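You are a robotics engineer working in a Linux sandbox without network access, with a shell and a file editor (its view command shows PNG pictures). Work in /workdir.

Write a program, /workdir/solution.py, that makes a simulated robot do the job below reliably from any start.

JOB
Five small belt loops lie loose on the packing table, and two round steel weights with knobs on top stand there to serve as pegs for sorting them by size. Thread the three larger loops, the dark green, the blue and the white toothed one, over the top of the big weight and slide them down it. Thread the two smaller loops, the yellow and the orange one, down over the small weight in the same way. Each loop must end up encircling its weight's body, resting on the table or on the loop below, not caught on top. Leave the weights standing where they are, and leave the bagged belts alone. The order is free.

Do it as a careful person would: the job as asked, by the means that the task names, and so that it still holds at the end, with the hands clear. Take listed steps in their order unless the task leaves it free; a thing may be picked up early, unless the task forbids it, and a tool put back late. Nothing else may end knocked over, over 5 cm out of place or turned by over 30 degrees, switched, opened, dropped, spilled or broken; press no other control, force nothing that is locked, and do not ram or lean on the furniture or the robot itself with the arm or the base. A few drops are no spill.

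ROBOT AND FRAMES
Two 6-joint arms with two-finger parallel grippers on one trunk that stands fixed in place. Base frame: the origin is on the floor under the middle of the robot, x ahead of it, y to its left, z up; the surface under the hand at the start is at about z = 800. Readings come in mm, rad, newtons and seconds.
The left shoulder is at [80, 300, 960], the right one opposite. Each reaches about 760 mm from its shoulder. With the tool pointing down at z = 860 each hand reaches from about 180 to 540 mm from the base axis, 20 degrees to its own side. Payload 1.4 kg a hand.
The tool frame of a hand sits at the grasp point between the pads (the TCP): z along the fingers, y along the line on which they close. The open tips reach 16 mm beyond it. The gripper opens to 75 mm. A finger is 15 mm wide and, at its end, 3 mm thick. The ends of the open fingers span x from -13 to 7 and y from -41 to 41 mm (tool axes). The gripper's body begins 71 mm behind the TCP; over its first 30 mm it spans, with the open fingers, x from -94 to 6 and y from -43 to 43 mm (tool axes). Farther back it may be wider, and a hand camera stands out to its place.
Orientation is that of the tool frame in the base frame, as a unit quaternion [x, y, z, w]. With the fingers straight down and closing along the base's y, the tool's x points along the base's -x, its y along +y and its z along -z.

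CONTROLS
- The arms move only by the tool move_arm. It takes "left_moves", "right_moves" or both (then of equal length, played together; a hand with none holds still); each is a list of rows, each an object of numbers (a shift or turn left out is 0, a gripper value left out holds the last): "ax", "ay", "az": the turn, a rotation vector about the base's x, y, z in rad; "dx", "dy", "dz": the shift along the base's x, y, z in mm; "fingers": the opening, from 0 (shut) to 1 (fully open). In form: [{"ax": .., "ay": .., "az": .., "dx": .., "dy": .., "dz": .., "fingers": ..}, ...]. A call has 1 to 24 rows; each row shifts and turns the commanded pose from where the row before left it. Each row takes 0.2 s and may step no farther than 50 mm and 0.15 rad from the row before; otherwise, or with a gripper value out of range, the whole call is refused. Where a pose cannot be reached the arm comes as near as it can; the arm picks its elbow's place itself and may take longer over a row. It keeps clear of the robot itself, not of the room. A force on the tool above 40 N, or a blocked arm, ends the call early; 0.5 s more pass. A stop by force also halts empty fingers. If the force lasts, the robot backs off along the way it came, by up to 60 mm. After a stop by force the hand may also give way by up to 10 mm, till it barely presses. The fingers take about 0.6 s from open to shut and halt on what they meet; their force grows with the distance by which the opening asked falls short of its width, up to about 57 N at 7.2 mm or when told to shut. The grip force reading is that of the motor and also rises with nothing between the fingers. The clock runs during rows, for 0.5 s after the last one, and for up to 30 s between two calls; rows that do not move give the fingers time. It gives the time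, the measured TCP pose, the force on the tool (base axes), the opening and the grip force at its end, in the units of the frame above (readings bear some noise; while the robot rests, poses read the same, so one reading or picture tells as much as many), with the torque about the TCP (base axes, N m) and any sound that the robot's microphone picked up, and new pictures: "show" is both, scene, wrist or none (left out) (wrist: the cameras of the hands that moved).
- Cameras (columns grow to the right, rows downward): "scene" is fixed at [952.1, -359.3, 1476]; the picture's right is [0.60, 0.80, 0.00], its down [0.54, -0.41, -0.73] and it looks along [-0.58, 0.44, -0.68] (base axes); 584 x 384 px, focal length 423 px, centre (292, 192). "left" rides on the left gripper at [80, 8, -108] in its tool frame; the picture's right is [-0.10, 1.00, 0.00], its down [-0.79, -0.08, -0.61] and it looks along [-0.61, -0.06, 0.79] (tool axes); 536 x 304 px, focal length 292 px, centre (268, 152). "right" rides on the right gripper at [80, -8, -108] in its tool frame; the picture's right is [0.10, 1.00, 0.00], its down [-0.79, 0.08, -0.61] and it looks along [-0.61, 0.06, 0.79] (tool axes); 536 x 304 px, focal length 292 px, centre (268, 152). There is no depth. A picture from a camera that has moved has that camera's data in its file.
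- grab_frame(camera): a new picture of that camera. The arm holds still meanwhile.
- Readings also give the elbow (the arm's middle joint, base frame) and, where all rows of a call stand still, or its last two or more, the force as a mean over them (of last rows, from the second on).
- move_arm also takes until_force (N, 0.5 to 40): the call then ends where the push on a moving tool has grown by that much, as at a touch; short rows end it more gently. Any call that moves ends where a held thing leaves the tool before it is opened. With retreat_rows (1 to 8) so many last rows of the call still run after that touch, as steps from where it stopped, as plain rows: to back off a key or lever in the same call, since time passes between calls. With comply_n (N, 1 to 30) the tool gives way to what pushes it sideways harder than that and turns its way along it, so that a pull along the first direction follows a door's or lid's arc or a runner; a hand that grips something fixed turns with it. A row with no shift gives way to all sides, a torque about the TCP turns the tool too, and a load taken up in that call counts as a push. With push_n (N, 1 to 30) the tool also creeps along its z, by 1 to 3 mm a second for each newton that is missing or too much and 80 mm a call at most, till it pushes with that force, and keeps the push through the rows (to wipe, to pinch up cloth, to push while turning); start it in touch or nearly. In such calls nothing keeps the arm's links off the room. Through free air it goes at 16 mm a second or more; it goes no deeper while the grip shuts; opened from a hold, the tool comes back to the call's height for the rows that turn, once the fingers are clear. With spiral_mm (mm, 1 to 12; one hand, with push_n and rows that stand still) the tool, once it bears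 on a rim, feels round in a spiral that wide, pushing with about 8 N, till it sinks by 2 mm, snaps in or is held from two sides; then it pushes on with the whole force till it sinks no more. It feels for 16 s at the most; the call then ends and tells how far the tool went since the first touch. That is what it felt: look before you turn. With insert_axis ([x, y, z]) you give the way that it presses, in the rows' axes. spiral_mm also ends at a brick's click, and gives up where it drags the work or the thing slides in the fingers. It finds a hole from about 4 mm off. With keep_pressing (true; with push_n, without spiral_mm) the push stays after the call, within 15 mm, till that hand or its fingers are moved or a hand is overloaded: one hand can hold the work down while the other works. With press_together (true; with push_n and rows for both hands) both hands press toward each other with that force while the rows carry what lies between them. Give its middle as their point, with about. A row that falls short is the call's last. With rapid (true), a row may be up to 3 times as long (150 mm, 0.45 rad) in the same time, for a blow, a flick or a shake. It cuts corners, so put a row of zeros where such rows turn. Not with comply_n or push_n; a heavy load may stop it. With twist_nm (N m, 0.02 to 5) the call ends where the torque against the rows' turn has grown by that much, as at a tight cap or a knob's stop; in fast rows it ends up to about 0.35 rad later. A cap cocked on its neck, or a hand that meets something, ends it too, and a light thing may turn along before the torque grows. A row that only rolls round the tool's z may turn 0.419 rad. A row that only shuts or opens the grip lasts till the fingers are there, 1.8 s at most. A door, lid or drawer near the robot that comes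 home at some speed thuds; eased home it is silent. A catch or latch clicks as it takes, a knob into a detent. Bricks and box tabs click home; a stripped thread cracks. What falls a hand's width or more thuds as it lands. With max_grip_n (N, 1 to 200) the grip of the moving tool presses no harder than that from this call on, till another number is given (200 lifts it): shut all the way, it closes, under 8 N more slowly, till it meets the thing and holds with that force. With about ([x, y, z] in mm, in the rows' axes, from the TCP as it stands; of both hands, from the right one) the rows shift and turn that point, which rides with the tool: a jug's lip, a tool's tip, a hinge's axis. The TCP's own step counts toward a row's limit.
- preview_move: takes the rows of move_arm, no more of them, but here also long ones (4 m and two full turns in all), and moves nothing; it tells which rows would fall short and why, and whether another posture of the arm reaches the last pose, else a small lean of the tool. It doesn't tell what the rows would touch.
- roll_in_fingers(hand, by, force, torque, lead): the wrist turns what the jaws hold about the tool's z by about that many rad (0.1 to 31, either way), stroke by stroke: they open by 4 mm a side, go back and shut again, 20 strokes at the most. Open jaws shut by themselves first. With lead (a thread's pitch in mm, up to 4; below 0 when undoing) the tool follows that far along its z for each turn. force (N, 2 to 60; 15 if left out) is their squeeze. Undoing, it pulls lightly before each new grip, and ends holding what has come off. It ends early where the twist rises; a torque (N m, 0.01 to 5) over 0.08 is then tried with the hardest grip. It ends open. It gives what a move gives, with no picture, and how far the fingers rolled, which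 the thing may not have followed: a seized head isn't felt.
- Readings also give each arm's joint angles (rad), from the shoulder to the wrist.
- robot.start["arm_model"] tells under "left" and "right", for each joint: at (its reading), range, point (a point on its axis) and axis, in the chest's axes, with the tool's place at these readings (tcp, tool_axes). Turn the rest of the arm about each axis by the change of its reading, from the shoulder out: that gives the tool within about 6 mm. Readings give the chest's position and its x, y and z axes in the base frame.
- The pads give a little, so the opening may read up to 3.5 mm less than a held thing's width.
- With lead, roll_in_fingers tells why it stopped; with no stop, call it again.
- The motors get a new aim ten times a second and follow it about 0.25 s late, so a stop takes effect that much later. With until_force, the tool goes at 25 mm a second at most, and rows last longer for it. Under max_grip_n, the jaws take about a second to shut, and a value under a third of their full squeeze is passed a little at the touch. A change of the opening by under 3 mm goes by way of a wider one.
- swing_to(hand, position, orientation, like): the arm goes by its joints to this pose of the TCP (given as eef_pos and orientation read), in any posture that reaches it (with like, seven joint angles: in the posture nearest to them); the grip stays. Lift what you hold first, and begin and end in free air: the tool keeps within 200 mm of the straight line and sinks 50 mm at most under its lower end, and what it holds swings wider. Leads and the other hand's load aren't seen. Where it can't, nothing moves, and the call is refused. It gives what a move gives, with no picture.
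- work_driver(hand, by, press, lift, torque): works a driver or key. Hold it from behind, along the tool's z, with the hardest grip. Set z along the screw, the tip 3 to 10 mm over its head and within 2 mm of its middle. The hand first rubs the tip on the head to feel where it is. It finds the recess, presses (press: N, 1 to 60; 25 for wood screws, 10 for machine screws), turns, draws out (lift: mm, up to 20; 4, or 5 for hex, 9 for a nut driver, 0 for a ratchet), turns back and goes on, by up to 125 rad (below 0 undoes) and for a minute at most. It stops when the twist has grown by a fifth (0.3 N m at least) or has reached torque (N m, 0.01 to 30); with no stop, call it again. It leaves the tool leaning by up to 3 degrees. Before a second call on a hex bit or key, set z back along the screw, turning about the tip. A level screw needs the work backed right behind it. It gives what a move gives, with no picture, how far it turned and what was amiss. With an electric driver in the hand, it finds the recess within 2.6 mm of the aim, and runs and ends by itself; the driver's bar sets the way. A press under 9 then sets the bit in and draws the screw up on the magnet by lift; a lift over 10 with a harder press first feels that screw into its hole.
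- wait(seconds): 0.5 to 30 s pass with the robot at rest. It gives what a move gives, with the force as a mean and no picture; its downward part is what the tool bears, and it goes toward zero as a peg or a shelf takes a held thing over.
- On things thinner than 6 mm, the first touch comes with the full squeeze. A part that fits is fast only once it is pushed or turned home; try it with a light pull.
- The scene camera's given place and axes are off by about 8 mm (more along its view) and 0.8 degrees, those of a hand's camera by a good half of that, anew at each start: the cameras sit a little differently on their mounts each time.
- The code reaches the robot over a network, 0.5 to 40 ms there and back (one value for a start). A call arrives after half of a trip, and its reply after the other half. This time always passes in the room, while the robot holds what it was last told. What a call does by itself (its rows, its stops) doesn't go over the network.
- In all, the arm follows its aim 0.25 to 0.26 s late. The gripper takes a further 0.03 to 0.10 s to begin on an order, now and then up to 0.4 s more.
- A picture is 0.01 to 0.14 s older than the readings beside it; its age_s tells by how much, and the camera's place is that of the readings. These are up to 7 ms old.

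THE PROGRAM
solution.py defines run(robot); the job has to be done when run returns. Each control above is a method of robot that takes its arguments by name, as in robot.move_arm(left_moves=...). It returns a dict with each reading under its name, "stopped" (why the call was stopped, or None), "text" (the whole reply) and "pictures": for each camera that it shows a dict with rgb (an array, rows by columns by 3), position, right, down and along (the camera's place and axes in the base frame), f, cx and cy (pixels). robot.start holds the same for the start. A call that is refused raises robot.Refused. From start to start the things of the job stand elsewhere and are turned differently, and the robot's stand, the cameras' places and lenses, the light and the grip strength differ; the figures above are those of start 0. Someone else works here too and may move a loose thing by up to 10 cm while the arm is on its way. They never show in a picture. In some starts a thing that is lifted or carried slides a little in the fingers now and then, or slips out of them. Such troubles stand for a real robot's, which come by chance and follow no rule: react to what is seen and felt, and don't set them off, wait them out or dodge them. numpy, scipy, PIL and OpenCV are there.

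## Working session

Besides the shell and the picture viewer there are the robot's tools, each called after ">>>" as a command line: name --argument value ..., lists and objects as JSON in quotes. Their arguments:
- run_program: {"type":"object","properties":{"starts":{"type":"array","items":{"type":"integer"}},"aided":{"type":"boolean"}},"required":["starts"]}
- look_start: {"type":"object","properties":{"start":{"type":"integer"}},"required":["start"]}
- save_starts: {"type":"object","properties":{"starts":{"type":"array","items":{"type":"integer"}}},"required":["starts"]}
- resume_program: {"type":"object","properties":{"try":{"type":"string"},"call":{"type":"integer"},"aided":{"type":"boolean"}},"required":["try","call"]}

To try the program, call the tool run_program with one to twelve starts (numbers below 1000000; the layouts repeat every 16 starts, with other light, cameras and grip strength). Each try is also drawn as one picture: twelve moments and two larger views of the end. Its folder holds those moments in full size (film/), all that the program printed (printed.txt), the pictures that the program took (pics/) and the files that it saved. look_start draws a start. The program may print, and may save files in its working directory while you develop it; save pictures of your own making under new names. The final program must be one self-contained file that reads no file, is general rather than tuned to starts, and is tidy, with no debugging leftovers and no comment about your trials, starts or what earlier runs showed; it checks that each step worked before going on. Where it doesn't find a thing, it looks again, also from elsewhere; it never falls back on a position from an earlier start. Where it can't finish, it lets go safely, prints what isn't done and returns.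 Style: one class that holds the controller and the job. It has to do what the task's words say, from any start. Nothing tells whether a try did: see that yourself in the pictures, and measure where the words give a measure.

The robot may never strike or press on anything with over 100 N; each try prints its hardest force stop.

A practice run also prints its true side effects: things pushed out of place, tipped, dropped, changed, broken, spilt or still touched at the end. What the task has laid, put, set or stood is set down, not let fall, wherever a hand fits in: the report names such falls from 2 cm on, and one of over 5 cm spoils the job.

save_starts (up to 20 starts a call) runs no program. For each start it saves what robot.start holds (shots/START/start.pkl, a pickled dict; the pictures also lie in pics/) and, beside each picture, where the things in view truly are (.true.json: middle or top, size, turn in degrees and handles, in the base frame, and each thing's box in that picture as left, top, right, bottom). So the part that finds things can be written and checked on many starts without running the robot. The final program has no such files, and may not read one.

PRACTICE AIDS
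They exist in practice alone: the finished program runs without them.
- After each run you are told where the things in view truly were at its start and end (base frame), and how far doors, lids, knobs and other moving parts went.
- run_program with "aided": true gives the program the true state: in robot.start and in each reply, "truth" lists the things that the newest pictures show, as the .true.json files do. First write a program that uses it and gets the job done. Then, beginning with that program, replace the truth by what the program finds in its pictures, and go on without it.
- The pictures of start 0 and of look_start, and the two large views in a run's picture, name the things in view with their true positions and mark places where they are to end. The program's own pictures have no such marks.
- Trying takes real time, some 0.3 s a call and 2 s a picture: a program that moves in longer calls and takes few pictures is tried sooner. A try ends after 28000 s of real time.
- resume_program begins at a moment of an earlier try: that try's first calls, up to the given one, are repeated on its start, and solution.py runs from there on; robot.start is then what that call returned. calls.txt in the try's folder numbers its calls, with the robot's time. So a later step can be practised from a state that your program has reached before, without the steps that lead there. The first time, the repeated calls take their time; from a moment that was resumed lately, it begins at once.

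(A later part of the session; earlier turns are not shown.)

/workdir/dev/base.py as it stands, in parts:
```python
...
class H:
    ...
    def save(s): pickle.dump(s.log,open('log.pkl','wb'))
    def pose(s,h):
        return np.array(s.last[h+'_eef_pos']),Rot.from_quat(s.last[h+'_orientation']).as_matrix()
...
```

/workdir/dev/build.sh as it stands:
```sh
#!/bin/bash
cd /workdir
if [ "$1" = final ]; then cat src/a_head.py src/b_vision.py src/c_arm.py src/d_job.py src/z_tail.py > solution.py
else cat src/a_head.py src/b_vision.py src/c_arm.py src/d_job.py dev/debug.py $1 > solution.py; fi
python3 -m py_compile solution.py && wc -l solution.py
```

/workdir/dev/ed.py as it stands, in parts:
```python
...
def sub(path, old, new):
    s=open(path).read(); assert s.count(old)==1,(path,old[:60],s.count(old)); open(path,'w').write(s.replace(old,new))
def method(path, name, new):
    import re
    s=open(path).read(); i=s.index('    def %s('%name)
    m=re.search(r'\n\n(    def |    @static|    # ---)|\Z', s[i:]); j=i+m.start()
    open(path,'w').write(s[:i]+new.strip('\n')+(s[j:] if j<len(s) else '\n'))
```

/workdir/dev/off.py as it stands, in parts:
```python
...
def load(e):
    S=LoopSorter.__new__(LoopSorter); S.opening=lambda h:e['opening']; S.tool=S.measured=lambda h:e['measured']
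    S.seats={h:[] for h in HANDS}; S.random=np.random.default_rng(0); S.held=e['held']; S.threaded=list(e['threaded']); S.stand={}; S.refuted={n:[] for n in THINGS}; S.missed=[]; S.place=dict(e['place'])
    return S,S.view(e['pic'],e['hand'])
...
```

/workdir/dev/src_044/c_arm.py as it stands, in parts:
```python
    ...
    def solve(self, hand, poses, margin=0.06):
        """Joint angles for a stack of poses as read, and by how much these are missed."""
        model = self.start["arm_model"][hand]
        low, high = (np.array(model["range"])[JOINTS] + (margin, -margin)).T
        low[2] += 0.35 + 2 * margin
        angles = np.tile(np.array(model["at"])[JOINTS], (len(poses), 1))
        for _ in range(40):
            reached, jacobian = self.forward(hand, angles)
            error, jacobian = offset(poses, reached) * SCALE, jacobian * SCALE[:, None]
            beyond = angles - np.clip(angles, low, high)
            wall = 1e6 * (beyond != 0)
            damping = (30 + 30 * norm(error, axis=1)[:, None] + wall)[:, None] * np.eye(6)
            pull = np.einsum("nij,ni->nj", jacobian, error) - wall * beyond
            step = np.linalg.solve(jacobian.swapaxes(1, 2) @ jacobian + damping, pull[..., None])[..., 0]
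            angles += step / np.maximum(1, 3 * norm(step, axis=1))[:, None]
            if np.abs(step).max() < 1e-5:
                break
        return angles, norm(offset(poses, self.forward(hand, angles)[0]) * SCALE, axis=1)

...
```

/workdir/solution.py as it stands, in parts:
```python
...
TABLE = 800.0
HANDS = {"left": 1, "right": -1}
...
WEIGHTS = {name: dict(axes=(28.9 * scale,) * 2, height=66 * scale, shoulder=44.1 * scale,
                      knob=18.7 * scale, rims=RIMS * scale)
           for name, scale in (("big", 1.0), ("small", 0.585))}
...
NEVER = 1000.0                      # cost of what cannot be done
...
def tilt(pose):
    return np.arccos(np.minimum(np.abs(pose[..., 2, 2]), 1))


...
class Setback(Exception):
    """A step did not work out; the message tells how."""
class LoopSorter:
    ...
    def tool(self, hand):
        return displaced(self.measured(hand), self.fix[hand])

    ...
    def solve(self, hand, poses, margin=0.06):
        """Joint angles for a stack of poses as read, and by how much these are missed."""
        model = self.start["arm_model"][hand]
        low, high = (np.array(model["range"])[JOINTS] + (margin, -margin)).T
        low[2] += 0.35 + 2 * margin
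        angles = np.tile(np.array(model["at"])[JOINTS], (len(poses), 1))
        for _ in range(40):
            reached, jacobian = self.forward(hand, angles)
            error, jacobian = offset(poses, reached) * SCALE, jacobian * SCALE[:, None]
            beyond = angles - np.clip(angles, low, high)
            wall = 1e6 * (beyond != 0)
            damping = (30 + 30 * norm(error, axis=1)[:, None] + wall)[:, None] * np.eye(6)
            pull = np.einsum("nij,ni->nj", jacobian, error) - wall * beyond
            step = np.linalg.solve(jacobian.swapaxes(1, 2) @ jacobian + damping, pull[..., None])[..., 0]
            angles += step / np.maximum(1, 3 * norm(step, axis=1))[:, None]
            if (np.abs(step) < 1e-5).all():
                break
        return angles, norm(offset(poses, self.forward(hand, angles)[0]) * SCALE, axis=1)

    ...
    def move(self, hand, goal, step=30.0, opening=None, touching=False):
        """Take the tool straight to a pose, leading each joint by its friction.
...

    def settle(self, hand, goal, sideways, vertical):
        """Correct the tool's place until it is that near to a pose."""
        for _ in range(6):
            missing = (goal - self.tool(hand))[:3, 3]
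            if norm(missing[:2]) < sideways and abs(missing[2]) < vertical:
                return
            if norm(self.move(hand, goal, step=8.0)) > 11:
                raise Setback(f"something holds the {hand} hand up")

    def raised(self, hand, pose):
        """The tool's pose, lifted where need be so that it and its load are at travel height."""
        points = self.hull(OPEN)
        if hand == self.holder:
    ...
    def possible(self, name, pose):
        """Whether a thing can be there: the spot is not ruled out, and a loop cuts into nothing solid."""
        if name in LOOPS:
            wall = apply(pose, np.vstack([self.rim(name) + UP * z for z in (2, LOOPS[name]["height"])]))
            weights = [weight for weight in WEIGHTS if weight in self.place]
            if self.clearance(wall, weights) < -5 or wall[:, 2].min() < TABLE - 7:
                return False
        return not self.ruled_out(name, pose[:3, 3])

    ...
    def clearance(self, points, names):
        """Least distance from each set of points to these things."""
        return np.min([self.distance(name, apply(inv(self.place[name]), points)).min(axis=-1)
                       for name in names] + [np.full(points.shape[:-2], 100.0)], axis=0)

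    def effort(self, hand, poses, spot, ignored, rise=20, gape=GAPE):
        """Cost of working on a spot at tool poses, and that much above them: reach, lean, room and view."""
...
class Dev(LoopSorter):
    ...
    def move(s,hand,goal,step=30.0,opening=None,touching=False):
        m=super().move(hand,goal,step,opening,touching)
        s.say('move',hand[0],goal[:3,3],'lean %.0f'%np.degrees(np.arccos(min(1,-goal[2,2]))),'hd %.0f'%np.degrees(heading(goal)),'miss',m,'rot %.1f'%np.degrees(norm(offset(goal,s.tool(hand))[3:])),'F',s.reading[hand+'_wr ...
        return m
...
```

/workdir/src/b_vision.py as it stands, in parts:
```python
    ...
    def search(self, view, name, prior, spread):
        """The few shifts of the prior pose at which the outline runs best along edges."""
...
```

```bash
cd /workdir && cat dev/src_044/d_job.py dev/src_044/z_tail.py
```

```text
    # ---------------------------------------------------------------- finding things

    def snapshot(self, hand):
        self.play(hand, [{"dx": 0.0}], show="wrist")
        return self.view(self.reading["pictures"][hand], hand)

    def scene(self):
        return self.view(self.robot.grab_frame(camera="scene")["pictures"]["scene"])

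    def forget(self, name):
        del self.place[name]
        if name in self.threaded:
            self.threaded.remove(name)

    def follow(self, view, name, slack, least=0.42):
        """Find a resting thing near its known place, and correct the hand's pose by it.

        The hand takes as much of the difference as its doubt allows, the thing the rest.
        """
        hand, known = view["hand"], self.place[name]
        if name in LOOPS and self.blocked(view["tool"], known[:3, 3]) > 0.5:
            self.anchor(view)
        doubt = self.doubt[hand] * np.array([1, 1, 0.6, 0.004, 0.004, 0])
        loose = (slack, slack, 0, 0, 0, 0.012 * slack + 0.03 if name == "green" else 1e-3)
        seen, share = self.match(view, name, known, doubt + loose)
        if name in WEIGHTS and norm(seen[:3, 3] - self.stand.get(name, np.inf)) > 42:
            least = WEIGHT_FIT
        if share < least or self.taken(name, seen[:3, 3]):
            return False
        if norm((seen - known)[:2, 3]) > 42:
            doubt[:2] = 0
        self.place[name] = displaced(seen, np.clip(offset(known, seen), -2.5 * doubt, 2.5 * doubt))
        if name in WEIGHTS:
            self.place[name] = flat(self.place[name][:3, 3])
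            self.stand[name] = self.place[name][:3, 3]
        correction = self.place[name] @ inv(seen)
        view["pose"], view["tool"] = correction @ view["pose"], correction @ view["tool"]
        self.fix[hand] = offset(view["tool"], self.measured(hand))
        self.doubt[hand] = max(2.0, 0.4 * self.doubt[hand]) if name in WEIGHTS else 2.0
        if self.held:
            self.place[self.held] = view["tool"] @ self.grasp
        return True

    def anchor(self, view):
        """Correct the hand's pose by the weights that its camera sees."""
        for weight in WEIGHTS:
            if weight in self.place:
                self.follow(view, weight, slack=2)

    def follow_held(self, view):
        """Measure how the held loop sits in the fingers."""
        name = self.held
        for shift, turn in ((5, 0.06), (10, 0.25)):
            spread = [shift] * 3 + [turn, turn, 1.5 * turn if name == "green" else 1e-3]
            seen, share = self.match(view, name, self.place[name], spread)
            if share > 0.45:
                self.place[name], self.grasp = seen, inv(view["tool"]) @ seen
                return
        raise Setback(f"the {name} loop is not seen in the fingers")

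    def follow_others(self, view, name):
        """Bring the places of the loose things around one thing up to date."""
        for other, place in self.place.items():
            near = norm(place[:2, 3] - self.place[name][:2, 3]) < 170
            loose = other not in (name, self.held, *self.threaded)
            if near and loose and self.exposure(view, other, place) > 0.5:
                spread = (15, 15, 2, 0.01, 0.01, 0.1 if other == "green" else 1e-3)
                seen, share = self.match(view, other, place, spread)
                if share > 0.55 and not self.taken(other, seen[:3, 3]):
                    self.place[other] = rigid((seen - place)[:3, 3] * (1, 1, 0)) @ place

    def guesses(self, view, name):
        """Groups of poses in which a thing may be, with their spread: level ones, then propped ones."""
        radius, oval = THINGS[name]["axes"][0], name == "green"
        yaws, turn = np.radians(np.arange(0, 180 if oval else 1, 30)), 0.3 if oval else 1e-3
        spots = ([self.stand[name]] if name in self.stand else []) + self.candidates(view, name)
        lift, lean = (8, 0.04) if view["hand"] else (4, 0.01)
        for spot in spots:
            yield flat(spot, yaws), (14, 14, lift, lean, lean, turn)
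        if view["hand"] and name in LOOPS:
            ways = np.radians(np.arange(0, 360, 60))
            leans = np.r_[[0 * UP], 0.8 * np.c_[np.cos(ways), np.sin(ways), 0 * ways]]
            turns = rigid(turn=np.outer(yaws[::2], UP))[:, None]
            for spot in spots[:3]:
                ray = view["pose"][:3, 3] - spot
                poses = rigid(spot + 0.7 * radius * ray / ray[2], leans) @ turns
                yield poses.reshape(-1, 4, 4), (14, 14, 14, 0.2, 0.2, max(turn, 0.1))

    def possible(self, name, pose):
        """Whether a thing can be there: the spot is not ruled out, and a loop cuts into no weight."""
        if name in LOOPS:
            wall = apply(pose, np.vstack([self.rim(name) + UP * z for z in (2, LOOPS[name]["height"])]))
            if self.clearance(wall, [weight for weight in WEIGHTS if weight in self.place]) < -5:
                return False
        return not self.ruled_out(name, pose[:3, 3])

    def propped(self, name, pose):
        """Whether a loop seems to be off the table, and there is something that could hold it there."""
        if tilt(pose) < 0.17 and pose[2, 3] < TABLE + 10:
            return False
        beneath = apply(pose, self.rim(name)) * (1, 1, 0) + (TABLE + 3) * UP
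        others = [other for other in self.place if other != name]
        return self.clearance(beneath, others) < 5 or not set(WEIGHTS) <= set(others)

    def discover(self, view, name):
        """Look for a thing all over the table and note its place; tells whether it was found."""
        if view["hand"] and name in LOOPS:
            self.anchor(view)
        best, share = None, 0.45 if name in LOOPS else WEIGHT_FIT
        for poses, spread in self.guesses(view, name):
            for pose, fit in (self.match(view, name, pose, spread) for pose in poses):
                if name in WEIGHTS or not view["hand"] or not self.propped(name, pose):
                    pose = flat(pose[:3, 3], heading(pose))
                if fit > share and self.possible(name, pose) and self.exposure(view, name, pose) > 0.3:
                    best, share = pose, fit
            if share > 0.63:
                break
        if best is not None:
            self.place[name] = best
        return best is not None

    def blocked(self, tools, spot):
        """How much, from 0 to 1, a weight stands between a spot and the camera at these tool poses."""
        target = flat(spot, height=10)[:3, 3]
        sight = target + np.linspace(0, 1, 25)[:, None] * (apply(tools, EYE[None]) - target)
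        weights = [weight for weight in WEIGHTS
                   if weight in self.place and norm((self.place[weight][:3, 3] - target)[:2]) > 40]
        return ramp(self.clearance(sight, weights), 25, -15)

    def vantage(self, hand, spot, lift=0.0):
        """The most upright pose from which the hand's camera has a clear view of a spot."""
        lean, twist = lattice(LEANS, (0, -0.3, 0.3, -0.6, 0.6)).T
        back = 30 + (80 + 1.4 * lift) * np.sin(lean) + 0.5 * lift
        aside = (45 + 65 * np.sin(lean)) * (np.sign(self.grasp[1, 3]) if hand == self.holder else 0)
        over = flat(spot, self.bearing(hand, spot) + twist, TRAVEL - TABLE + lift)
        poses = over @ rigid(np.c_[-back, aside, 0 * back]) @ leaning(lean) @ rigid(-TIP)
        cost = self.solve(hand, displaced(poses, -self.fix[hand]), 0.1)[1] + 10 * lean
        cost += 15 * np.abs(twist) + 60 * self.blocked(poses, spot)
        if hand == self.holder:
            cost -= 60 * (poses @ self.grasp)[:, 2, 2] + 10 * lean
        return poses[cost.argmin()]

    def inspect(self, hand, name):
        """Take the hand's camera to a thing, and after it if it has been moved."""
        for lift, least in ((0, 0.55), (40, 0.5), (0, 0.42)):
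            sought = self.place[name]
            self.travel(hand, self.vantage(hand, sought[:3, 3], lift), None if self.held else OPEN)
            view = self.snapshot(hand)
            if self.held:
                self.follow_held(view)
            if self.follow(view, name, 8, least):
                self.follow_others(view, name)
                return view
            if not self.discover(view, name):
                self.discover(self.scene(), name)
            self.doubt[hand] = max(self.doubt[hand], 10.0)
        self.refuted[name].append(sought)
        if self.ruled_out(name, self.place[name][:3, 3]):
            self.forget(name)
        raise Setback(f"the {name} {'loop' if name in LOOPS else 'weight'} is not where it was")

    def survey(self, names):
        """Find those of the things whose place is unknown: in the scene, else with the hands."""
        spots = [(spot, 20) for spot in self.stand.values()]
        spots += [(np.array([x, y]), 90) for y in (100, -100, 300, -300) for x in (450, 640)]
        for spot, lift in [(None, 0)] + spots:
            if all(name in self.place for name in names):
                return
            if spot is None:
                for hand in HANDS:
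                    self.park(hand)
                view = self.scene()
            else:
                hand = nearer(spot)
                self.travel(hand, self.vantage(hand, spot, lift), OPEN)
                view = self.snapshot(hand)
            for name in THINGS:
                if name not in self.place:
                    self.discover(view, name)
        if not all(name in self.place for name in names):
            self.refuted = {name: [] for name in THINGS}
            raise Setback("not found: " + ", ".join(name for name in names if name not in self.place))

    # ---------------------------------------------------------------- planning

    def clearance(self, points, names):
        """Least distance from each set of points to these things."""
        return np.min([self.distance(name, apply(inv(self.place[name]), points)).min(axis=-1)
                       for name in names] + [np.full(points.shape[:-2], 100.0)], axis=0)

    def effort(self, hand, poses, spot, ignored, rise):
        """Cost of working on a spot at tool poses, and that much above them: reach, lean, room and view."""
        twist = np.abs((heading(poses) - self.bearing(hand, poses[..., :3, 3]) + np.pi) % (2 * np.pi) - np.pi)
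        cost, fair = np.full(twist.shape, NEVER), twist < 1.45
        poses, higher = poses[fair], rigid(UP * rise) @ poses[fair]
        angles, miss = self.solve(hand, displaced(higher, -self.fix[hand]), 0.1)
        points = apply(poses, np.r_[self.hull(GAPE), self.hull(GAPE / 4, whole=False)])
        room = self.clearance(points, [name for name in self.place if name not in ignored])
        cost[fair] = (np.degrees(tilt(poses)) + 15 * twist[fair] ** 2 + 80 * self.blocked(higher, spot) ** 2
                      + 30 * ramp(angles[:, 2], 1.05, 0.5) + 25 * miss + 0.7 * np.maximum(12 - room, 0) ** 2
                      + NEVER * ((miss > 4) | (room < -1) | (points[..., 2].min(axis=1) < TABLE - 4)))
        return cost

    @staticmethod
    def pinches(name):
        """Tool poses that pinch a loop's wall, in its frame, by lean, side and way round it."""
        loop, normal = LOOPS[name], np.radians(np.arange(0, 360, 10))
        a, b = np.subtract(loop["axes"], loop["wall"] / 2 + loop["sag"])
        wall = np.c_[a * a * np.cos(normal), b * b * np.sin(normal), 0 * normal]
        wall /= np.hypot(a * np.cos(normal), b * np.sin(normal))[:, None]
        tools = leaning(LEANS)
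        tools[:, 0, 3] = -tools[:, 0, :3] @ PAD
        tools[:, 2, 3] = loop["height"] - DEPTH - tools[:, 2, :3] @ TIP
        sides = rigid(wall, np.multiply.outer([normal - np.pi / 2, normal + np.pi / 2], UP))
        return sides @ tools[:, None, None]

    def drop_effort(self, hand, name, spot, pinches):
        """Loop poses at a spot, or on its weight if that is None, and their cost with each pinch."""
        ignored, rise, height, yaws = [name], 20, 0, np.radians(np.arange(0, 360, 10))
        if spot is None:
            weight = LOOPS[name]["weight"]
            ignored += [weight, *self.threaded]
            spot, height, rise = self.place[weight][:3, 3], 12, WEIGHTS[weight]["height"] - 4
        poses = flat(spot, yaws, height)
        return poses, self.effort(hand, poses @ pinches[..., None, :, :], spot, ignored, rise)

    def choose(self, name, spot=None):
        """The hand and pinch that best take a loop to a spot, or else onto its weight.

        Also gives the cost, less what the goal would cost with the best grip for it.
        """
        place, pinches, options, picks, drops = self.place[name], self.pinches(name), [], [], []
        # The oval loop has room for a finger beside the knob only near its ends.
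        beside_knob = np.abs(np.degrees(np.arcsin(np.abs(pinches[..., 1, 1]).round(6))) - 30)
        unfit = 0.3 * beside_knob + NEVER * (beside_knob > 16) if name == "green" and spot is None else 0
        shunned = sum(40 * ramp(norm(offset(place @ pinches, pose) * SCALE, axis=-1), 40, 10)
                      for pose in self.missed)
        for hand in HANDS:
            pick = self.effort(hand, place @ pinches, place[:3, 3], [name], 20) + shunned
            drop = self.drop_effort(hand, name, spot, pinches[:, :, 0])[1].min(axis=-1)
            total = pick + drop[..., None] + unfit + 20 * (self.parked == {hand})
            options.append((total.min(), hand, pinches.reshape(-1, 4, 4)[total.argmin()]))
            picks.append(pick.min())
            drops.append(drop.min())
        cost, hand, pinch = min(options, key=lambda option: option[0])
        if min(picks) >= NEVER or min(drops) >= NEVER:
            raise Setback(f"the {name} loop or its goal is out of reach")
        return hand, pinch, NEVER if cost >= NEVER else cost - 2 * max(min(drops), 25)

    def plan(self, name, aside):
        """Hand and pinch for a loop, and whether it first has to be set aside for a better grip."""
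        if not aside:
            hand, pinch, excess = self.choose(name)
            if excess < (50 if name == "green" and not self.moves[name] else NEVER):
                return hand, pinch, False
        hand, pinch, excess = self.choose(name, self.free_spot(name))
        if excess >= NEVER or self.moves[name] > 4:
            raise Setback(f"there is no way to move the {name} loop")
        return hand, pinch, True

    def free_spot(self, name):
        """A bare spot of the table, away from everything, on the loop's way to its weight."""
        spots = lattice(np.arange(400, 580, 15.0), np.arange(-280, 281, 15.0), [TABLE + 3])
        discs = spots[:, None] + np.concatenate([self.rim("blue") * size for size in (0.1, 0.6, 1.25)])
        view = self.scene()
        cost = 400 * ramp(sample(self.bare(view), self.project(view, discs)).mean(axis=1), 0.97, 0.7)
        for other, place in self.place.items():
            if other != name:
                gap = norm(spots[:, :2] - place[:2, 3], axis=1) - LOOPS[name]["axes"][0]
                gap -= THINGS[other]["axes"][0] + 30 * (other in WEIGHTS)
                cost += 0.5 * np.maximum(30 - gap, 0) ** 2
        middle = np.mean([self.place[each][1, 3] for each in (name, LOOPS[name]["weight"])
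                          if each in self.place])
        return spots[(cost + 0.3 * norm(spots[:, :2] - (450, middle), axis=1)).argmin()]

    def rest_height(self, name):
        """Height at which a loop comes to rest on its weight."""
        weight = LOOPS[name]["weight"]
        if not self.passes(name):
            return WEIGHTS[weight]["shoulder"]
        return sum(LOOPS[other]["height"] for other in self.threaded
                   if other != name and LOOPS[other]["weight"] == weight and self.passes(other))

    @staticmethod
    def passes(name):
        """Whether the loop's hole is wide enough for its weight's body."""
        loop = LOOPS[name]
        return loop["axes"][1] - loop["wall"] > WEIGHTS[loop["weight"]]["axes"][0]

    def descent(self, hand):
        """Stages for the held loop from over the knob down to the release.

        Each is a pose in the weight's frame and the room there is to either side. Lower
        down, the loop shifts toward the fingers to leave the inner one room.
        """
        name, weight, pinch = self.held, LOOPS[self.held]["weight"], inv(self.grasp)
        poses, cost = self.drop_effort(hand, name, None, pinch)
        if cost.min() >= NEVER:
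            self.attempts = 0
            raise Setback(f"the {weight} weight is out of reach with this grip")
        turn = rigid(turn=heading(poses[cost.argmin()]) * UP)
        fingers = apply(turn @ pinch, self.hull(2.0, whole=False))
        hole = apply(turn, self.rim(name, LOOPS[name]["wall"] + LOOPS[name]["sag"]))
        shifts = lattice(np.arange(-8, 8.1, 0.5), np.arange(-8, 8.1, 0.5), [0])
        widest = WEIGHTS[weight]["axes"][0] if self.passes(name) else WEIGHTS[weight]["knob"]
        wall_room = norm((hole + shifts[:, None])[..., :2], axis=2).min(axis=1) - widest
        shifts, wall_room = shifts[wall_room > 0.5], wall_room[wall_room > 0.5]
        walls = apply(self.place[weight], apply(turn, self.rim(name)) + shifts[:, None])
        foreign = [other for other in self.place if LOOPS.get(other, {}).get("weight", other) != weight]

        def best(height, above=0.0):
            finger_room = self.distance(weight, fingers + (shifts + height * UP)[:, None]).min(axis=1)
            room = np.min([wall_room, finger_room, self.clearance(walls + height * UP, foreign)], axis=0)
            index = (room - 0.02 * norm(shifts, axis=1)).argmax()
            return rigid(shifts[index] + (height + above) * UP) @ turn, room[index]

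        top, shoulder, low = WEIGHTS[weight]["height"], WEIGHTS[weight]["shoulder"], self.rest_height(name)
        if not self.passes(name):
            return [best(low, above) for above in (top + 8 - low, 8, 0)]
        heights = np.arange(low + 3, min(low + 12, shoulder - 8) + 0.1)
        release = next((height for height in heights if best(height)[1] >= 2), heights[-1])
        return [best(top + 8), best(shoulder - 4, above=9), best(release)]

    def encircles(self, name):
        """Whether a loop lies round its weight, as low as it can go."""
        weight = LOOPS[name]["weight"]
        pose = inv(self.place[weight]) @ self.place[name]
        axis = apply(inv(pose), pose[None, 2, 3] * UP[None])[0]
        heights = apply(pose, self.rim(name))[:, 2] - WEIGHTS[weight]["shoulder"]
        low = heights.max() < -3 if self.passes(name) else np.abs(heights).max() < 9
        return low and norm(axis[:2] / LOOPS[name]["axes"]) < 1

    def obstacles(self, name):
        """The other loops that lie where this one has to go down."""
        if not self.passes(name):
            return []
        weight = self.place[LOOPS[name]["weight"]]
        return [other for other in LOOPS if other != name and other in self.place
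                and not (other in self.threaded and self.passes(other))
                and norm((apply(self.place[other], self.rim(other)) - weight[:3, 3])[:, :2], axis=1).min()
                < LOOPS[name]["axes"][0] + 14]

    # ---------------------------------------------------------------- the job

    def pick(self, hand, name, pinch):
        """Pinch a loop's wall and lift it."""
        hover = rigid(UP * (DEPTH + 14)) @ pinch
        self.missed.append(self.place[name] @ pinch)
        self.travel(hand, self.place[name] @ hover, GAPE)
        for _ in range(3):
            self.move(hand, self.place[name] @ hover, step=12.0)
            if not self.follow(self.snapshot(hand), name, slack=3):
                raise Setback(f"the {name} loop is not under the hand")
            if norm((self.place[name] @ hover - self.tool(hand))[:2, 3]) < 12:
                break
        self.settle(hand, self.place[name] @ hover, 3.0, 7.0)
        goal = self.place[name] @ pinch
        height = apply(goal, TIP[None])[0, 2] - TABLE
        if self.place[name][2, 3] < TABLE + 4:
            missing = self.move(hand, rigid(-UP * (height + 7)) @ goal, step=5.0, touching=True)
            if missing[2] < -16:
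                raise Setback(f"the fingers came down on something at the {name} loop")
            goal[2, 3] = self.tool(hand)[2, 3] + height
        self.move(hand, goal, step=6.0, touching=True)
        if height > 2:
            self.settle(hand, goal, 4.0, 2.0)
        self.grip(hand, 0.0)
        if not 0.4 <= self.opening(hand) < 12:
            self.grip(hand, GAPE)
            raise Setback(f"the fingers did not close on the wall of the {name} loop")
        self.missed.pop()
        self.held, self.holder, self.grasp = name, hand, inv(pinch)
        if name in self.threaded:
            self.threaded.remove(name)
        self.rise(hand)
        self.follow_held(self.snapshot(hand))

    def let_go(self, hand, height):
        """Leave the held loop to rest at that height; if it clings to a finger, brush it off."""
        name, self.held, self.holder = self.held, None, None
        self.place[name] = flat(self.place[name][:3, 3], heading(self.place[name]), height)
        above = rigid(UP * (DEPTH + 4)) @ self.tool(hand)
        self.grip(hand, self.opening(hand) + EASE)
        for sway in (0, 6, -6, 9, -9):
            self.move(hand, rigid(sway * self.place[name][:3, 1]) @ above, step=4.0, touching=True)
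            carried = self.tool(hand) @ self.grasp
            seen, share = self.match(self.snapshot(hand), name, carried, (3, 3, 3, 0.05, 0.05, 0.05))
            if share < 0.45 or seen[2, 3] < carried[2, 3] - 5:
                break
        self.rise(hand)

    def set_aside(self, spot):
        """Set the held loop down on the table, turned so that its ends are easy to pinch."""
        hand, name = self.holder, self.held
        poses, cost = self.drop_effort(hand, name, spot, inv(self.grasp))
        if name == "green":
            cost += 80 * np.cos(heading(poses) - self.bearing(hand, spot)) ** 2
        goal = poses[cost.argmin()]
        self.travel(hand, goal @ inv(self.grasp))
        self.move(hand, rigid(UP * 15) @ goal @ inv(self.grasp), step=12.0)
        self.move(hand, rigid(UP * -7) @ goal @ inv(self.grasp), step=6.0, touching=True)
        self.moves[name] += 1
        self.let_go(hand, 0.0)

    def lower(self, hand, stages):
        """Lower the held loop stage by stage, looking at each; tells whether it got down."""
        name, weight = self.held, LOOPS[self.held]["weight"]

        def goal(stage, sink=0.0):
            return rigid(-sink * UP) @ self.place[weight] @ stage @ inv(self.grasp)

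        for index, (stage, room) in enumerate(stages):
            last = index == len(stages) - 1
            resting = last and not self.passes(name)
            missing = self.move(hand, goal(stage, 4 * resting), 6.0 if index else 10.0, touching=last)
            if index == 1 and missing[2] < -7:
                return False
            for _ in range(4):
                view = self.snapshot(hand)
                self.follow_held(view)
                if not self.follow(view, weight, slack=0.5 if index else 2):
                    raise Setback(f"the {weight} weight is not under the loop")
                if last:
                    fall = self.place[name][2, 3] - TABLE - self.rest_height(name)
                    return self.encircles(name) and (fall < 18 or not self.attempts)
                error = norm((goal(stage) - self.tool(hand))[:2, 3])
                self.settle(hand, goal(stage), max(1.3, 0.35 * room), 5.0)
                if error < max(3, 0.8 * room):
                    break

    def thread(self):
        """Lower the held loop over its weight, let go and look at the result."""
        hand, name, weight = self.holder, self.held, LOOPS[self.held]["weight"]
        self.inspect(hand, weight)
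        if self.obstacles(name):
            self.attempts = 0
            raise Setback(f"another loop lies against the {weight} weight")
        stages = self.descent(hand)
        self.travel(hand, self.place[weight] @ stages[0][0] @ inv(self.grasp))
        if not self.lower(hand, stages):
            raise Setback(f"the {name} loop caught on the {weight} weight")
        if self.passes(name):
            outward = rigid((0, -np.sign(self.grasp[1, 3]) * 0.6 * EASE, 0))    # room for the inner finger
            self.move(hand, self.tool(hand) @ outward, touching=True)
        self.let_go(hand, self.rest_height(name))
        self.threaded.append(name)
        self.verify(hand, name)

    def verify(self, hand, name):
        """Look whether a loop that was put on its weight lies round it, and those below still do."""
        weight = LOOPS[name]["weight"]
        view = self.inspect(hand, weight)
        spread = (4, 4, 4, 0.08, 0.08, 0.1 if name == "green" else 1e-3)
        self.place[name], share = self.match(view, name, self.place[name], spread)
        unseen = share < 0.35 or self.taken(name, self.place[name][:3, 3])
        astray = [other for other in self.threaded if LOOPS[other]["weight"] == weight
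                  and (other == name and unseen or not self.encircles(other))]
        for other in astray:
            self.forget(other)
        if astray:
            raise Setback(f"not round the {weight} weight: " + ", ".join(astray))

    def fetch(self, name):
        """Pick up a loop, or first one that lies in its way."""
        self.survey([name, LOOPS[name]["weight"]])
        obstacles, aside = self.obstacles(name), False
        if obstacles:
            name = obstacles[0]
            aside = not (self.passes(name) and LOOPS[name]["weight"] in self.place) or self.obstacles(name)
        goal = self.place.get(LOOPS[name]["weight"], self.place[name])
        self.inspect(nearer((2 * self.place[name] + goal)[:3, 3]), name)
        if not aside and self.encircles(name):
            self.threaded.append(name)
            return
        hand, pinch, aside = self.plan(name, aside)
        if hand in self.parked:
            self.inspect(hand, name)
        self.attempts = 0 if aside else 3
        self.pick(hand, name, pinch)

    def advance(self, name):
        """Do the next thing that brings a loop nearer to its weight."""
        if not self.held:
            self.fetch(name)
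        elif self.attempts and LOOPS[name]["weight"] in self.place:
            self.attempts -= 1
            self.thread()
        else:
            self.set_aside(self.free_spot(name))

    def report(self):
        for name, loop in LOOPS.items():
            if name not in self.threaded:
                print(f"Not done: the {name} loop is not on the {loop['weight']} weight.")
            elif self.passes(name):
                print(f"Done: the {name} loop lies round the body of the {loop['weight']} weight.")
            else:
                print(f"Not done in full: the {name} loop lies round the neck of the {loop['weight']} "
                      "weight, on its shoulder. Its hole is narrower than the body.")

    def attempt(self, step, argument):
        """Take a step, and tell whether it went without a setback."""
        try:
            step(argument)
        except (Setback, self.robot.Refused) as setback:
            print(f"Setback: {setback}.")
            return False
        return True

    def run(self):
        for hand, picture in self.start["pictures"].items():
            if hand in HANDS:
                self.view(picture, hand)
        for _ in range(STEPS):
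            waiting = [name for name in LOOPS if name not in self.threaded and self.setbacks[name] < PATIENCE]
            if not (self.held or waiting):
                break
            name = self.held or waiting[0]
            self.setbacks[name] += not self.attempt(self.advance, name)
        self.attempts = 0
        for _ in range(3):
            if self.held:
                self.attempt(self.advance, self.held)
        for hand in 2 * list(HANDS):
            self.attempt(self.park, hand)
        self.report()


def run(robot):
    LoopSorter(robot).run()
```

```bash
cd /workdir && ls shots | head -30 | tr '\n' ' '; echo; f=$(ls shots/0/pics/*scene*.true.json 2>/dev/null | head -1); echo $f; python3 - <<EOF
import json
d=json.load(open("$f"))
print(type(d))
for t in (d if isinstance(d,list) else d.get("things",d)):
    print(t)
EOF
cat dev/ed.py; ls dev
```

```text
0 1 10 11 12 13 14 15 2 200 201 202 203 204 205 206 207 208 209 210 211 212 213 214 215 216 217 218 219 3 
shots/0/pics/000_scene.true.json
<class 'dict'>
{'name': '60 mm flat belt', 'centre': [412.0, 70.0, 806.0], 'size': [60.0, 52.0, 12.0], 'yaw': -34.0, 'tilt': 0, 'foot_top_z': [800.0, 812.0], 'box': [291, 187, 317, 209]}
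{'name': 'check weight', 'centre': [592.0, 124.0, 819.0], 'size': [34.0, 33.0, 39.0], 'yaw': -86.0, 'tilt': 0, 'foot_top_z': [800.0, 839.0], 'box': [370, 220, 388, 242]}
{'name': '54 mm flat belt', 'centre': [496.0, 207.0, 804.0], 'size': [54.0, 47.0, 8.0], 'yaw': 77.0, 'tilt': 0, 'foot_top_z': [800.0, 808.0], 'box': [361, 184, 386, 202]}
{'name': '90 mm timing belt', 'centre': [438.0, -44.0, 808.0], 'size': [90.0, 78.0, 16.0], 'yaw': 93.0, 'tilt': 0, 'foot_top_z': [800.0, 816.0], 'box': [248, 209, 291, 245]}
{'name': 'check weight', 'centre': [528.0, 51.0, 833.0], 'size': [59.0, 57.0, 66.0], 'yaw': 10.0, 'tilt': 0, 'foot_top_z': [800.0, 866.0], 'box': [317, 206, 346, 244]}
{'name': '90 mm flat belt', 'centre': [429.0, -193.0, 808.0], 'size': [90.0, 78.0, 16.0], 'yaw': -157.0, 'tilt': 0, 'foot_top_z': [800.0, 816.0], 'box': [181, 238, 228, 279]}
{'name': 'green belt', 'centre': [611.0, -147.0, 806.0], 'size': [83.0, 49.0, 13.0], 'yaw': 49.0, 'tilt': 0, 'foot_top_z': [800.0, 813.0], 'box': [254, 297, 301, 325]}
{'name': 'packing list', 'centre': [790.0, 280.0, 800.0], 'corners': [[662.0, 292.0, 800.0], [736.0, 163.0, 800.0], [918.0, 268.0, 801.0], [844.0, 397.0, 800.0]], 'top_z': 801.0, 'own_corners': [[736.0, 163.0, 800.0], [918.0, 268.0, 801.0], [844.0, 397.0, 800.0], [662.0, 292.0, 800.0]], 'lies_open': 1.0, 'box': [446, 219, 567, 308]}
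A,B,C,D=['/workdir/src/'+n for n in ('a_head.py','b_vision.py','c_arm.py','d_job.py')]
def sub(path, old, new):
    s=open(path).read(); assert s.count(old)==1,(path,old[:60],s.count(old)); open(path,'w').write(s.replace(old,new))
def method(path, name, new):
    import re
    s=open(path).read(); i=s.index('    def %s('%name)
    m=re.search(r'\n\n(    def |    @static|    # ---)|\Z', s[i:]); j=i+m.start()
    open(path,'w').write(s[:i]+new.strip('\n')+(s[j:] if j<len(s) else '\n'))
att.py
base.py
build.sh
cal1.py
cal2.py
cal3.py
cal4.py
cling.py
crop.py
debug.py
e1.py
e10.py
e11.py
e12.py
e13.py
e2.py
e3.py
e4.py
e5.py
e6.py
e7.py
e8.py
e9.py
ed.py
fr.py
grips.py
hex.py
hex2.py
kin.py
mk.sh
nudge.py
off.py
ovl.py
per.py
sheet.py
show.sh
slide.py
solution_028.py
solution_044.py
src_022
src_024
src_028
src_036
src_037
src_042
src_044
t_crop.py
t_d.py
t_fr.py
t_fr2.py
t_g.py
t_hand.py
t_held.py
t_ik.py
t_lean.py
t_one.py
t_plan.py
t_re.py
t_sc2.py
t_sc3.py
t_scene.py
t_share.py
t_tilt.py
t_tip.py
t_w.py
t_w2.py
touch.py
touch2.py
tr.sh
vis0.py
vw.py
x1.py
x2.py
x3.py
x4.py
x5.py
```

```bash
cd /workdir && cat dev/debug.py | head -80; cat dev/tr.sh; ls; ls tries 2>/dev/null | tail -20
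```

```text
import pickle, time, os, traceback
np.set_printoptions(precision=1, suppress=True, linewidth=200)
NAMES={'90 mm flat belt':'blue','90 mm timing belt':'white','green belt':'green','60 mm flat belt':'yellow','54 mm flat belt':'orange'}
def tkey(t):
    if t['name']=='check weight': return 'big' if t['size'][0]>50 else 'small'
    return NAMES.get(t['name'])
class Dev(LoopSorter):
    def __init__(s, robot):
        s.f=open('trace.txt','w'); s.truth={}; s.nv=0; s.views=[]; s.calls=0; s.t0=time.time()
        super().__init__(robot)
    def say(s,*a): print('%3d %5.1f'%(s.calls,s.reading['time']),*a,file=s.f,flush=True)
    def play(s,hand,rows,**o):
        s.calls+=(len(rows)+23)//24
        try: super().play(hand,rows,**o)
        finally:
            if o.get('show'): s.note(s.reading)
    def note(s,r):
        for t in r.get('truth') or []:
            k=tkey(t)
            if k:
                old=s.truth.get(k)
                if old and k!=s.held and norm(np.subtract(old['centre'],t['centre']))>1.9: s.say('   TRUTH',k,old['centre'],'->',t['centre'],'tilt',t['tilt'])
                s.truth[k]=t
    def scene(s):
        s.calls+=1; r=s.robot.grab_frame(camera='scene'); s.note(r); return s.view(r['pictures']['scene'])
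    def view(s,pic,hand=None):
        v=super().view(pic,hand); s.nv+=1; v['n']=s.nv; v['rgb']=pic['rgb']; v['fits']={}
        s.views.append(dict(n=s.nv,pic={k:pic[k] for k in ('rgb','position','right','down','along','f','cx','cy')},hand=hand,measured=hand and s.measured(hand),fix=hand and s.fix[hand].copy(),
            opening=hand and s.opening(hand),place=dict(s.place),truth=dict(s.truth),held=s.held,threaded=list(s.threaded),matches=[]))
        return v
    def match(s,view,name,prior,spread):
        pose,share=super().match(view,name,prior,spread)
        s.views[view['n']-1]['matches'].append(dict(name=name,prior=prior,spread=np.array(spread,float),pose=pose,share=share,cam=view['pose'].copy(),tool=view.get('tool'),place=dict(s.place)))
        if not getattr(s,'quiet',0):
            o=offset(pose,prior); s.say('   match v%d'%view['n'],name,'%.2f'%share,o[:3],np.degrees(o[3:]),'n',len(s.outline(view,name,pose)[0]),'sp %.1f'%spread[0])
        return pose,share
    def discover(s,view,name,*a,**k):
        s.quiet=1; r=super().discover(view,name,*a,**k); s.quiet=0
        s.say('discover v%d'%view['n'],view['hand'],name,r and s.place[name][:3,3],r and round(np.degrees(tilt(s.place[name]))),s.truth.get(name,{}).get('centre'),s.truth.get(name,{}).get('tilt')); return r
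    def follow(s,view,name,slack,least=.42):
        r=super().follow(view,name,slack,least); h=view['hand']
        if r and s.held and name in s.truth and s.held in s.truth and name in WEIGHTS:
            mid=lambda k:apply(s.place[k],np.array([[0,0,THINGS[k]['height']/2]]))[0]
            s.say('   rel seen',mid(s.held)-mid(name),'true',np.subtract(s.truth[s.held]['centre'],s.truth[name]['centre']),'tilt %.1f'%np.degrees(np.arccos(min(1,s.place[s.held][2,2]))),s.truth[s.held]['tilt'],'fix',s.fix[h][:3],np.degrees(s.fix[h][3:]))
        elif r: s.say('   fix',s.fix[h][:3],np.degrees(s.fix[h][3:]))
        return r
    def move(s,hand,goal,step=30.0,opening=None,touching=False):
        m=super().move(hand,goal,step,opening,touching)
        s.say('move',hand[0],goal[:3,3],'lean %.0f'%np.degrees(np.arccos(min(1,-goal[2,2]))),'hd %.0f'%np.degrees(heading(goal)),'miss',m,'rot %.1f'%np.degrees(norm(offset(goal,s.tool(hand))[3:])),'F',s.reading[hand+'_wrist_force'],'op',s.opening(hand),'T' if touching else '')
        return m
    def grip(s,hand,opening):
        super().grip(hand,opening); s.say('grip %.1f'%opening,'->',s.opening(hand))
    def choose(s,name,spot=None):
        r=super().choose(name,spot); p=r[1]
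        s.say('CHOOSE',name,spot,r[0],'lean %.0f'%np.degrees(np.arccos(min(1,-p[2,2]))),'nu %.0f'%np.degrees(np.arccos(abs(p[0,1]))),'excess %.0f'%r[2]); return r
    def descent(s,hand):
        r=super().descent(hand); s.say('DESCENT',s.held,*[(p[:3,3],round(float(q),1)) for p,q in r]); return r
    def finish(s):
        s.scene()
        s.say('end real %.0f'%(time.time()-s.t0), 'leads', {h:(1000*l).round().tolist() for h,l in s.lead.items()})
        pickle.dump(s.views,open('views.pkl','wb'))
def run(robot):
    d=Dev(robot)
    _i=Setback.__init__
    def init(e,*a): Exception.__init__(e,*a); d.say('SETBACK',*a)
    Setback.__init__=init
    try: (globals().get('experiment') or Dev.run)(d)
    finally: d.finish()
#!/bin/bash
# tr.sh run start from to
awk -v a=${3:-0} -v b=${4:-9999} '$1>=a && $1<=b' /workdir/runs/$1_start$2/trace.txt | sed -e 's/  */ /g' -e 's/\[ /[/g' -e 's/ \]/]/g' | cut -c1-${5:-150}
__pycache__
dev
pics
runs
shots
solution.py
src
start0
view
```

```bash
cd /workdir && mkdir -p dev/src_046 && cp src/* dev/src_046/ && cp dev/src_044/* src/ && ls runs | sed 's/_start.*//' | sort | uniq -c | tail -14 && python3 - <<'EOF'
import glob,re,collections
import numpy as np
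for run in ['036','037','038','039','040','041','042','043','045','046']:
    n=0;bad=[]
    for f in sorted(glob.glob(f'/workdir/runs/{run}_start*/trace.txt')):
        for l in open(f):
            if ' move ' in l and not l.rstrip().endswith('T'):
                m=re.search(r'miss \[([^\]]*)\]',l); v=[float(x) for x in m.group(1).split()]
                n+=1
                if v[2]<-9: bad.append((f.split('/')[3],l.split()[0],v))
    print(run,n,len(bad),bad[:6])
EOF
```

```text
      1 033
      1 034
     12 035
     12 036
     12 037
      1 038
     12 039
      1 040
      1 041
     12 042
     12 043
     12 044
     10 045
      6 046
036 998 1 [('036_start145', '158', [-2.9, 0.4, -11.0])]
037 1014 7 [('037_start143', '139', [-3.8, -2.3, -13.0]), ('037_start153', '78', [-2.2, -0.7, -12.8]), ('037_start154', '165', [-3.3, -2.0, -12.1]), ('037_start154', '239', [-3.9, -2.5, -10.0]), ('037_start154', '256', [-35.4, -17.2, -36.1]), ('037_start154', '272', [-6.7, -0.4, -13.0])]
038 80 5 [('038_start154', '2', [-3.7, -1.6, -11.0]), ('038_start154', '5', [0.9, -0.2, -9.2]), ('038_start154', '9', [-2.6, -0.3, -11.2]), ('038_start154', '15', [-6.1, -1.2, -11.1]), ('038_start154', '28', [-4.1, 0.3, -10.9])]
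039 811 10 [('039_start162', '60', [-3.4, -3.7, -11.8]), ('039_start164', '58', [-0.9, 2.0, -28.7]), ('039_start166', '22', [15.3, 1.2, -11.1]), ('039_start166', '68', [-1.1, 0.3, -11.5]), ('039_start167', '127', [-1.0, 2.8, -13.7]), ('039_start167', '145', [-1.0, 1.9, -13.5])]
040 0 0 []
041 0 0 []
042 967 4 [('042_start175', '146', [-2.7, -3.3, -12.7]), ('042_start175', '158', [-4.4, -2.2, -12.9]), ('042_start177', '171', [0.6, -1.4, -11.2]), ('042_start177', '181', [-2.1, -0.3, -12.5])]
043 791 23 [('043_start185', '98', [-2.7, 1.8, -14.2]), ('043_start185', '108', [-3.3, 1.8, -14.1]), ('043_start186', '67', [-4.8, 2.4, -13.4]), ('043_start186', '68', [-4.1, 3.7, -13.7]), ('043_start186', '69', [-4.5, 2.2, -13.4]), ('043_start186', '70', [-4.1, 3.2, -13.1])]
045 449 0 []
046 386 1 [('046_start225', '114', [-3.3, 1.4, -15.6])]
```

```bash
cd /workdir && python3 - <<'EOF'
exec(open('dev/ed.py').read())
sub(C,"if np.abs(step).max() < 1e-5:","if (np.abs(step) < 1e-5).all():")
method(C,'settle','''
    def settle(self, hand, goal, sideways, vertical):
        """Correct the tool's place until it is that near to a pose."""
        lead = self.lead[hand]
        for _ in range(6):
            missing = (goal - self.tool(hand))[:3, 3]
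            if norm(missing[:2]) < sideways and abs(missing[2]) < vertical:
                return
            if max(missing[2], self.move(hand, goal, step=8.0)[2]) < -9:
                self.lead[hand] = lead    # a blocked move tells nothing about the friction
                raise Setback(f"something holds the {hand} hand up")
''')
sub(D,'''"""Whether a thing can be there: the spot is not ruled out, and a loop cuts into no weight."""''','''"""Whether a thing can be there: the spot is not ruled out, and a loop cuts into nothing solid."""''')
sub(D,'''            if self.clearance(wall, [weight for weight in WEIGHTS if weight in self.place]) < -5:
''','''            weights = [weight for weight in WEIGHTS if weight in self.place]
            if self.clearance(wall, weights) < -5 or wall[:, 2].min() < TABLE - 7:
''')
sub(D,'''        for hand in HANDS:
            pick = self.effort(hand, place @ pinches, place[:3, 3], [name], 20) + shunned
''','''        shunned += NEVER * (tilt(place @ pinches) > 1)    # the arm would come too near the table
        for hand in HANDS:
            pick = self.effort(hand, place @ pinches, place[:3, 3], [name], 20) + shunned
''')
EOF
diff -ru dev/src_044 src; awk 'length>110' src/*.py; dev/build.sh final; python3 -m pyflakes solution.py 2>&1 | head
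```

```text
diff -ru dev/src_044/c_arm.py src/c_arm.py
--- dev/src_044/c_arm.py	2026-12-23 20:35:23.084627942 +0000
+++ src/c_arm.py	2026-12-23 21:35:09.361324022 +0000
@@ -38,7 +38,7 @@
             pull = np.einsum("nij,ni->nj", jacobian, error) - wall * beyond
             step = np.linalg.solve(jacobian.swapaxes(1, 2) @ jacobian + damping, pull[..., None])[..., 0]
             angles += step / np.maximum(1, 3 * norm(step, axis=1))[:, None]
-            if np.abs(step).max() < 1e-5:
+            if (np.abs(step) < 1e-5).all():
                 break
         return angles, norm(offset(poses, self.forward(hand, angles)[0]) * SCALE, axis=1)
 
@@ -98,11 +98,14 @@
 
     def settle(self, hand, goal, sideways, vertical):
         """Correct the tool's place until it is that near to a pose."""
+        lead = self.lead[hand]
         for _ in range(6):
             missing = (goal - self.tool(hand))[:3, 3]
             if norm(missing[:2]) < sideways and abs(missing[2]) < vertical:
                 return
-            self.move(hand, goal, step=8.0)
+            if max(missing[2], self.move(hand, goal, step=8.0)[2]) < -9:
+                self.lead[hand] = lead    # a blocked move tells nothing about the friction
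+                raise Setback(f"something holds the {hand} hand up")
 
     def raised(self, hand, pose):
         """The tool's pose, lifted where need be so that it and its load are at travel height."""
diff -ru dev/src_044/d_job.py src/d_job.py
--- dev/src_044/d_job.py	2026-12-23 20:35:23.084666531 +0000
+++ src/d_job.py	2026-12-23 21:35:09.362280202 +0000
@@ -88,10 +88,11 @@
                 yield poses.reshape(-1, 4, 4), (14, 14, 14, 0.2, 0.2, max(turn, 0.1))
 
     def possible(self, name, pose):
-        """Whether a thing can be there: the spot is not ruled out, and a loop cuts into no weight."""
+        """Whether a thing can be there: the spot is not ruled out, and a loop cuts into nothing solid."""
         if name in LOOPS:
             wall = apply(pose, np.vstack([self.rim(name) + UP * z for z in (2, LOOPS[name]["height"])]))
-            if self.clearance(wall, [weight for weight in WEIGHTS if weight in self.place]) < -5:
+            weights = [weight for weight in WEIGHTS if weight in self.place]
+            if self.clearance(wall, weights) < -5 or wall[:, 2].min() < TABLE - 7:
                 return False
         return not self.ruled_out(name, pose[:3, 3])
 
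@@ -236,6 +237,7 @@
         unfit = 0.3 * beside_knob + NEVER * (beside_knob > 16) if name == "green" and spot is None else 0
         shunned = sum(40 * ramp(norm(offset(place @ pinches, pose) * SCALE, axis=-1), 40, 10)
                       for pose in self.missed)
+        shunned += NEVER * (tilt(place @ pinches) > 1)    # the arm would come too near the table
         for hand in HANDS:
             pick = self.effort(hand, place @ pinches, place[:3, 3], [name], 20) + shunned
             drop = self.drop_effort(hand, name, spot, pinches[:, :, 0])[1].min(axis=-1)
1130 solution.py
python3.13: No module named pyflakes
```

```bash
cd /workdir && python3 -c "
from PIL import Image
im=Image.open('start0/pics/000_scene.png'); print(im.size); im.resize((im.width*2,im.height*2),Image.LANCZOS).save('view/a.png')"; cat start0/pics/000_scene.json | head -40; ls start0 start0/pics
```

```text
(584, 384)
{"position": [952.1, -359.3, 1476.0], "right": [0.6037, 0.7972, 0.0], "down": [0.5437, -0.4117, -0.7314], "along": [-0.5831, 0.4415, -0.6819], "f": 423.4, "cx": 292.0, "cy": 192.0, "age_s": 0.087}start0:
pics

start0/pics:
000_left.json
000_left.png
000_right.json
000_right.png
000_scene.json
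000_scene.png
```

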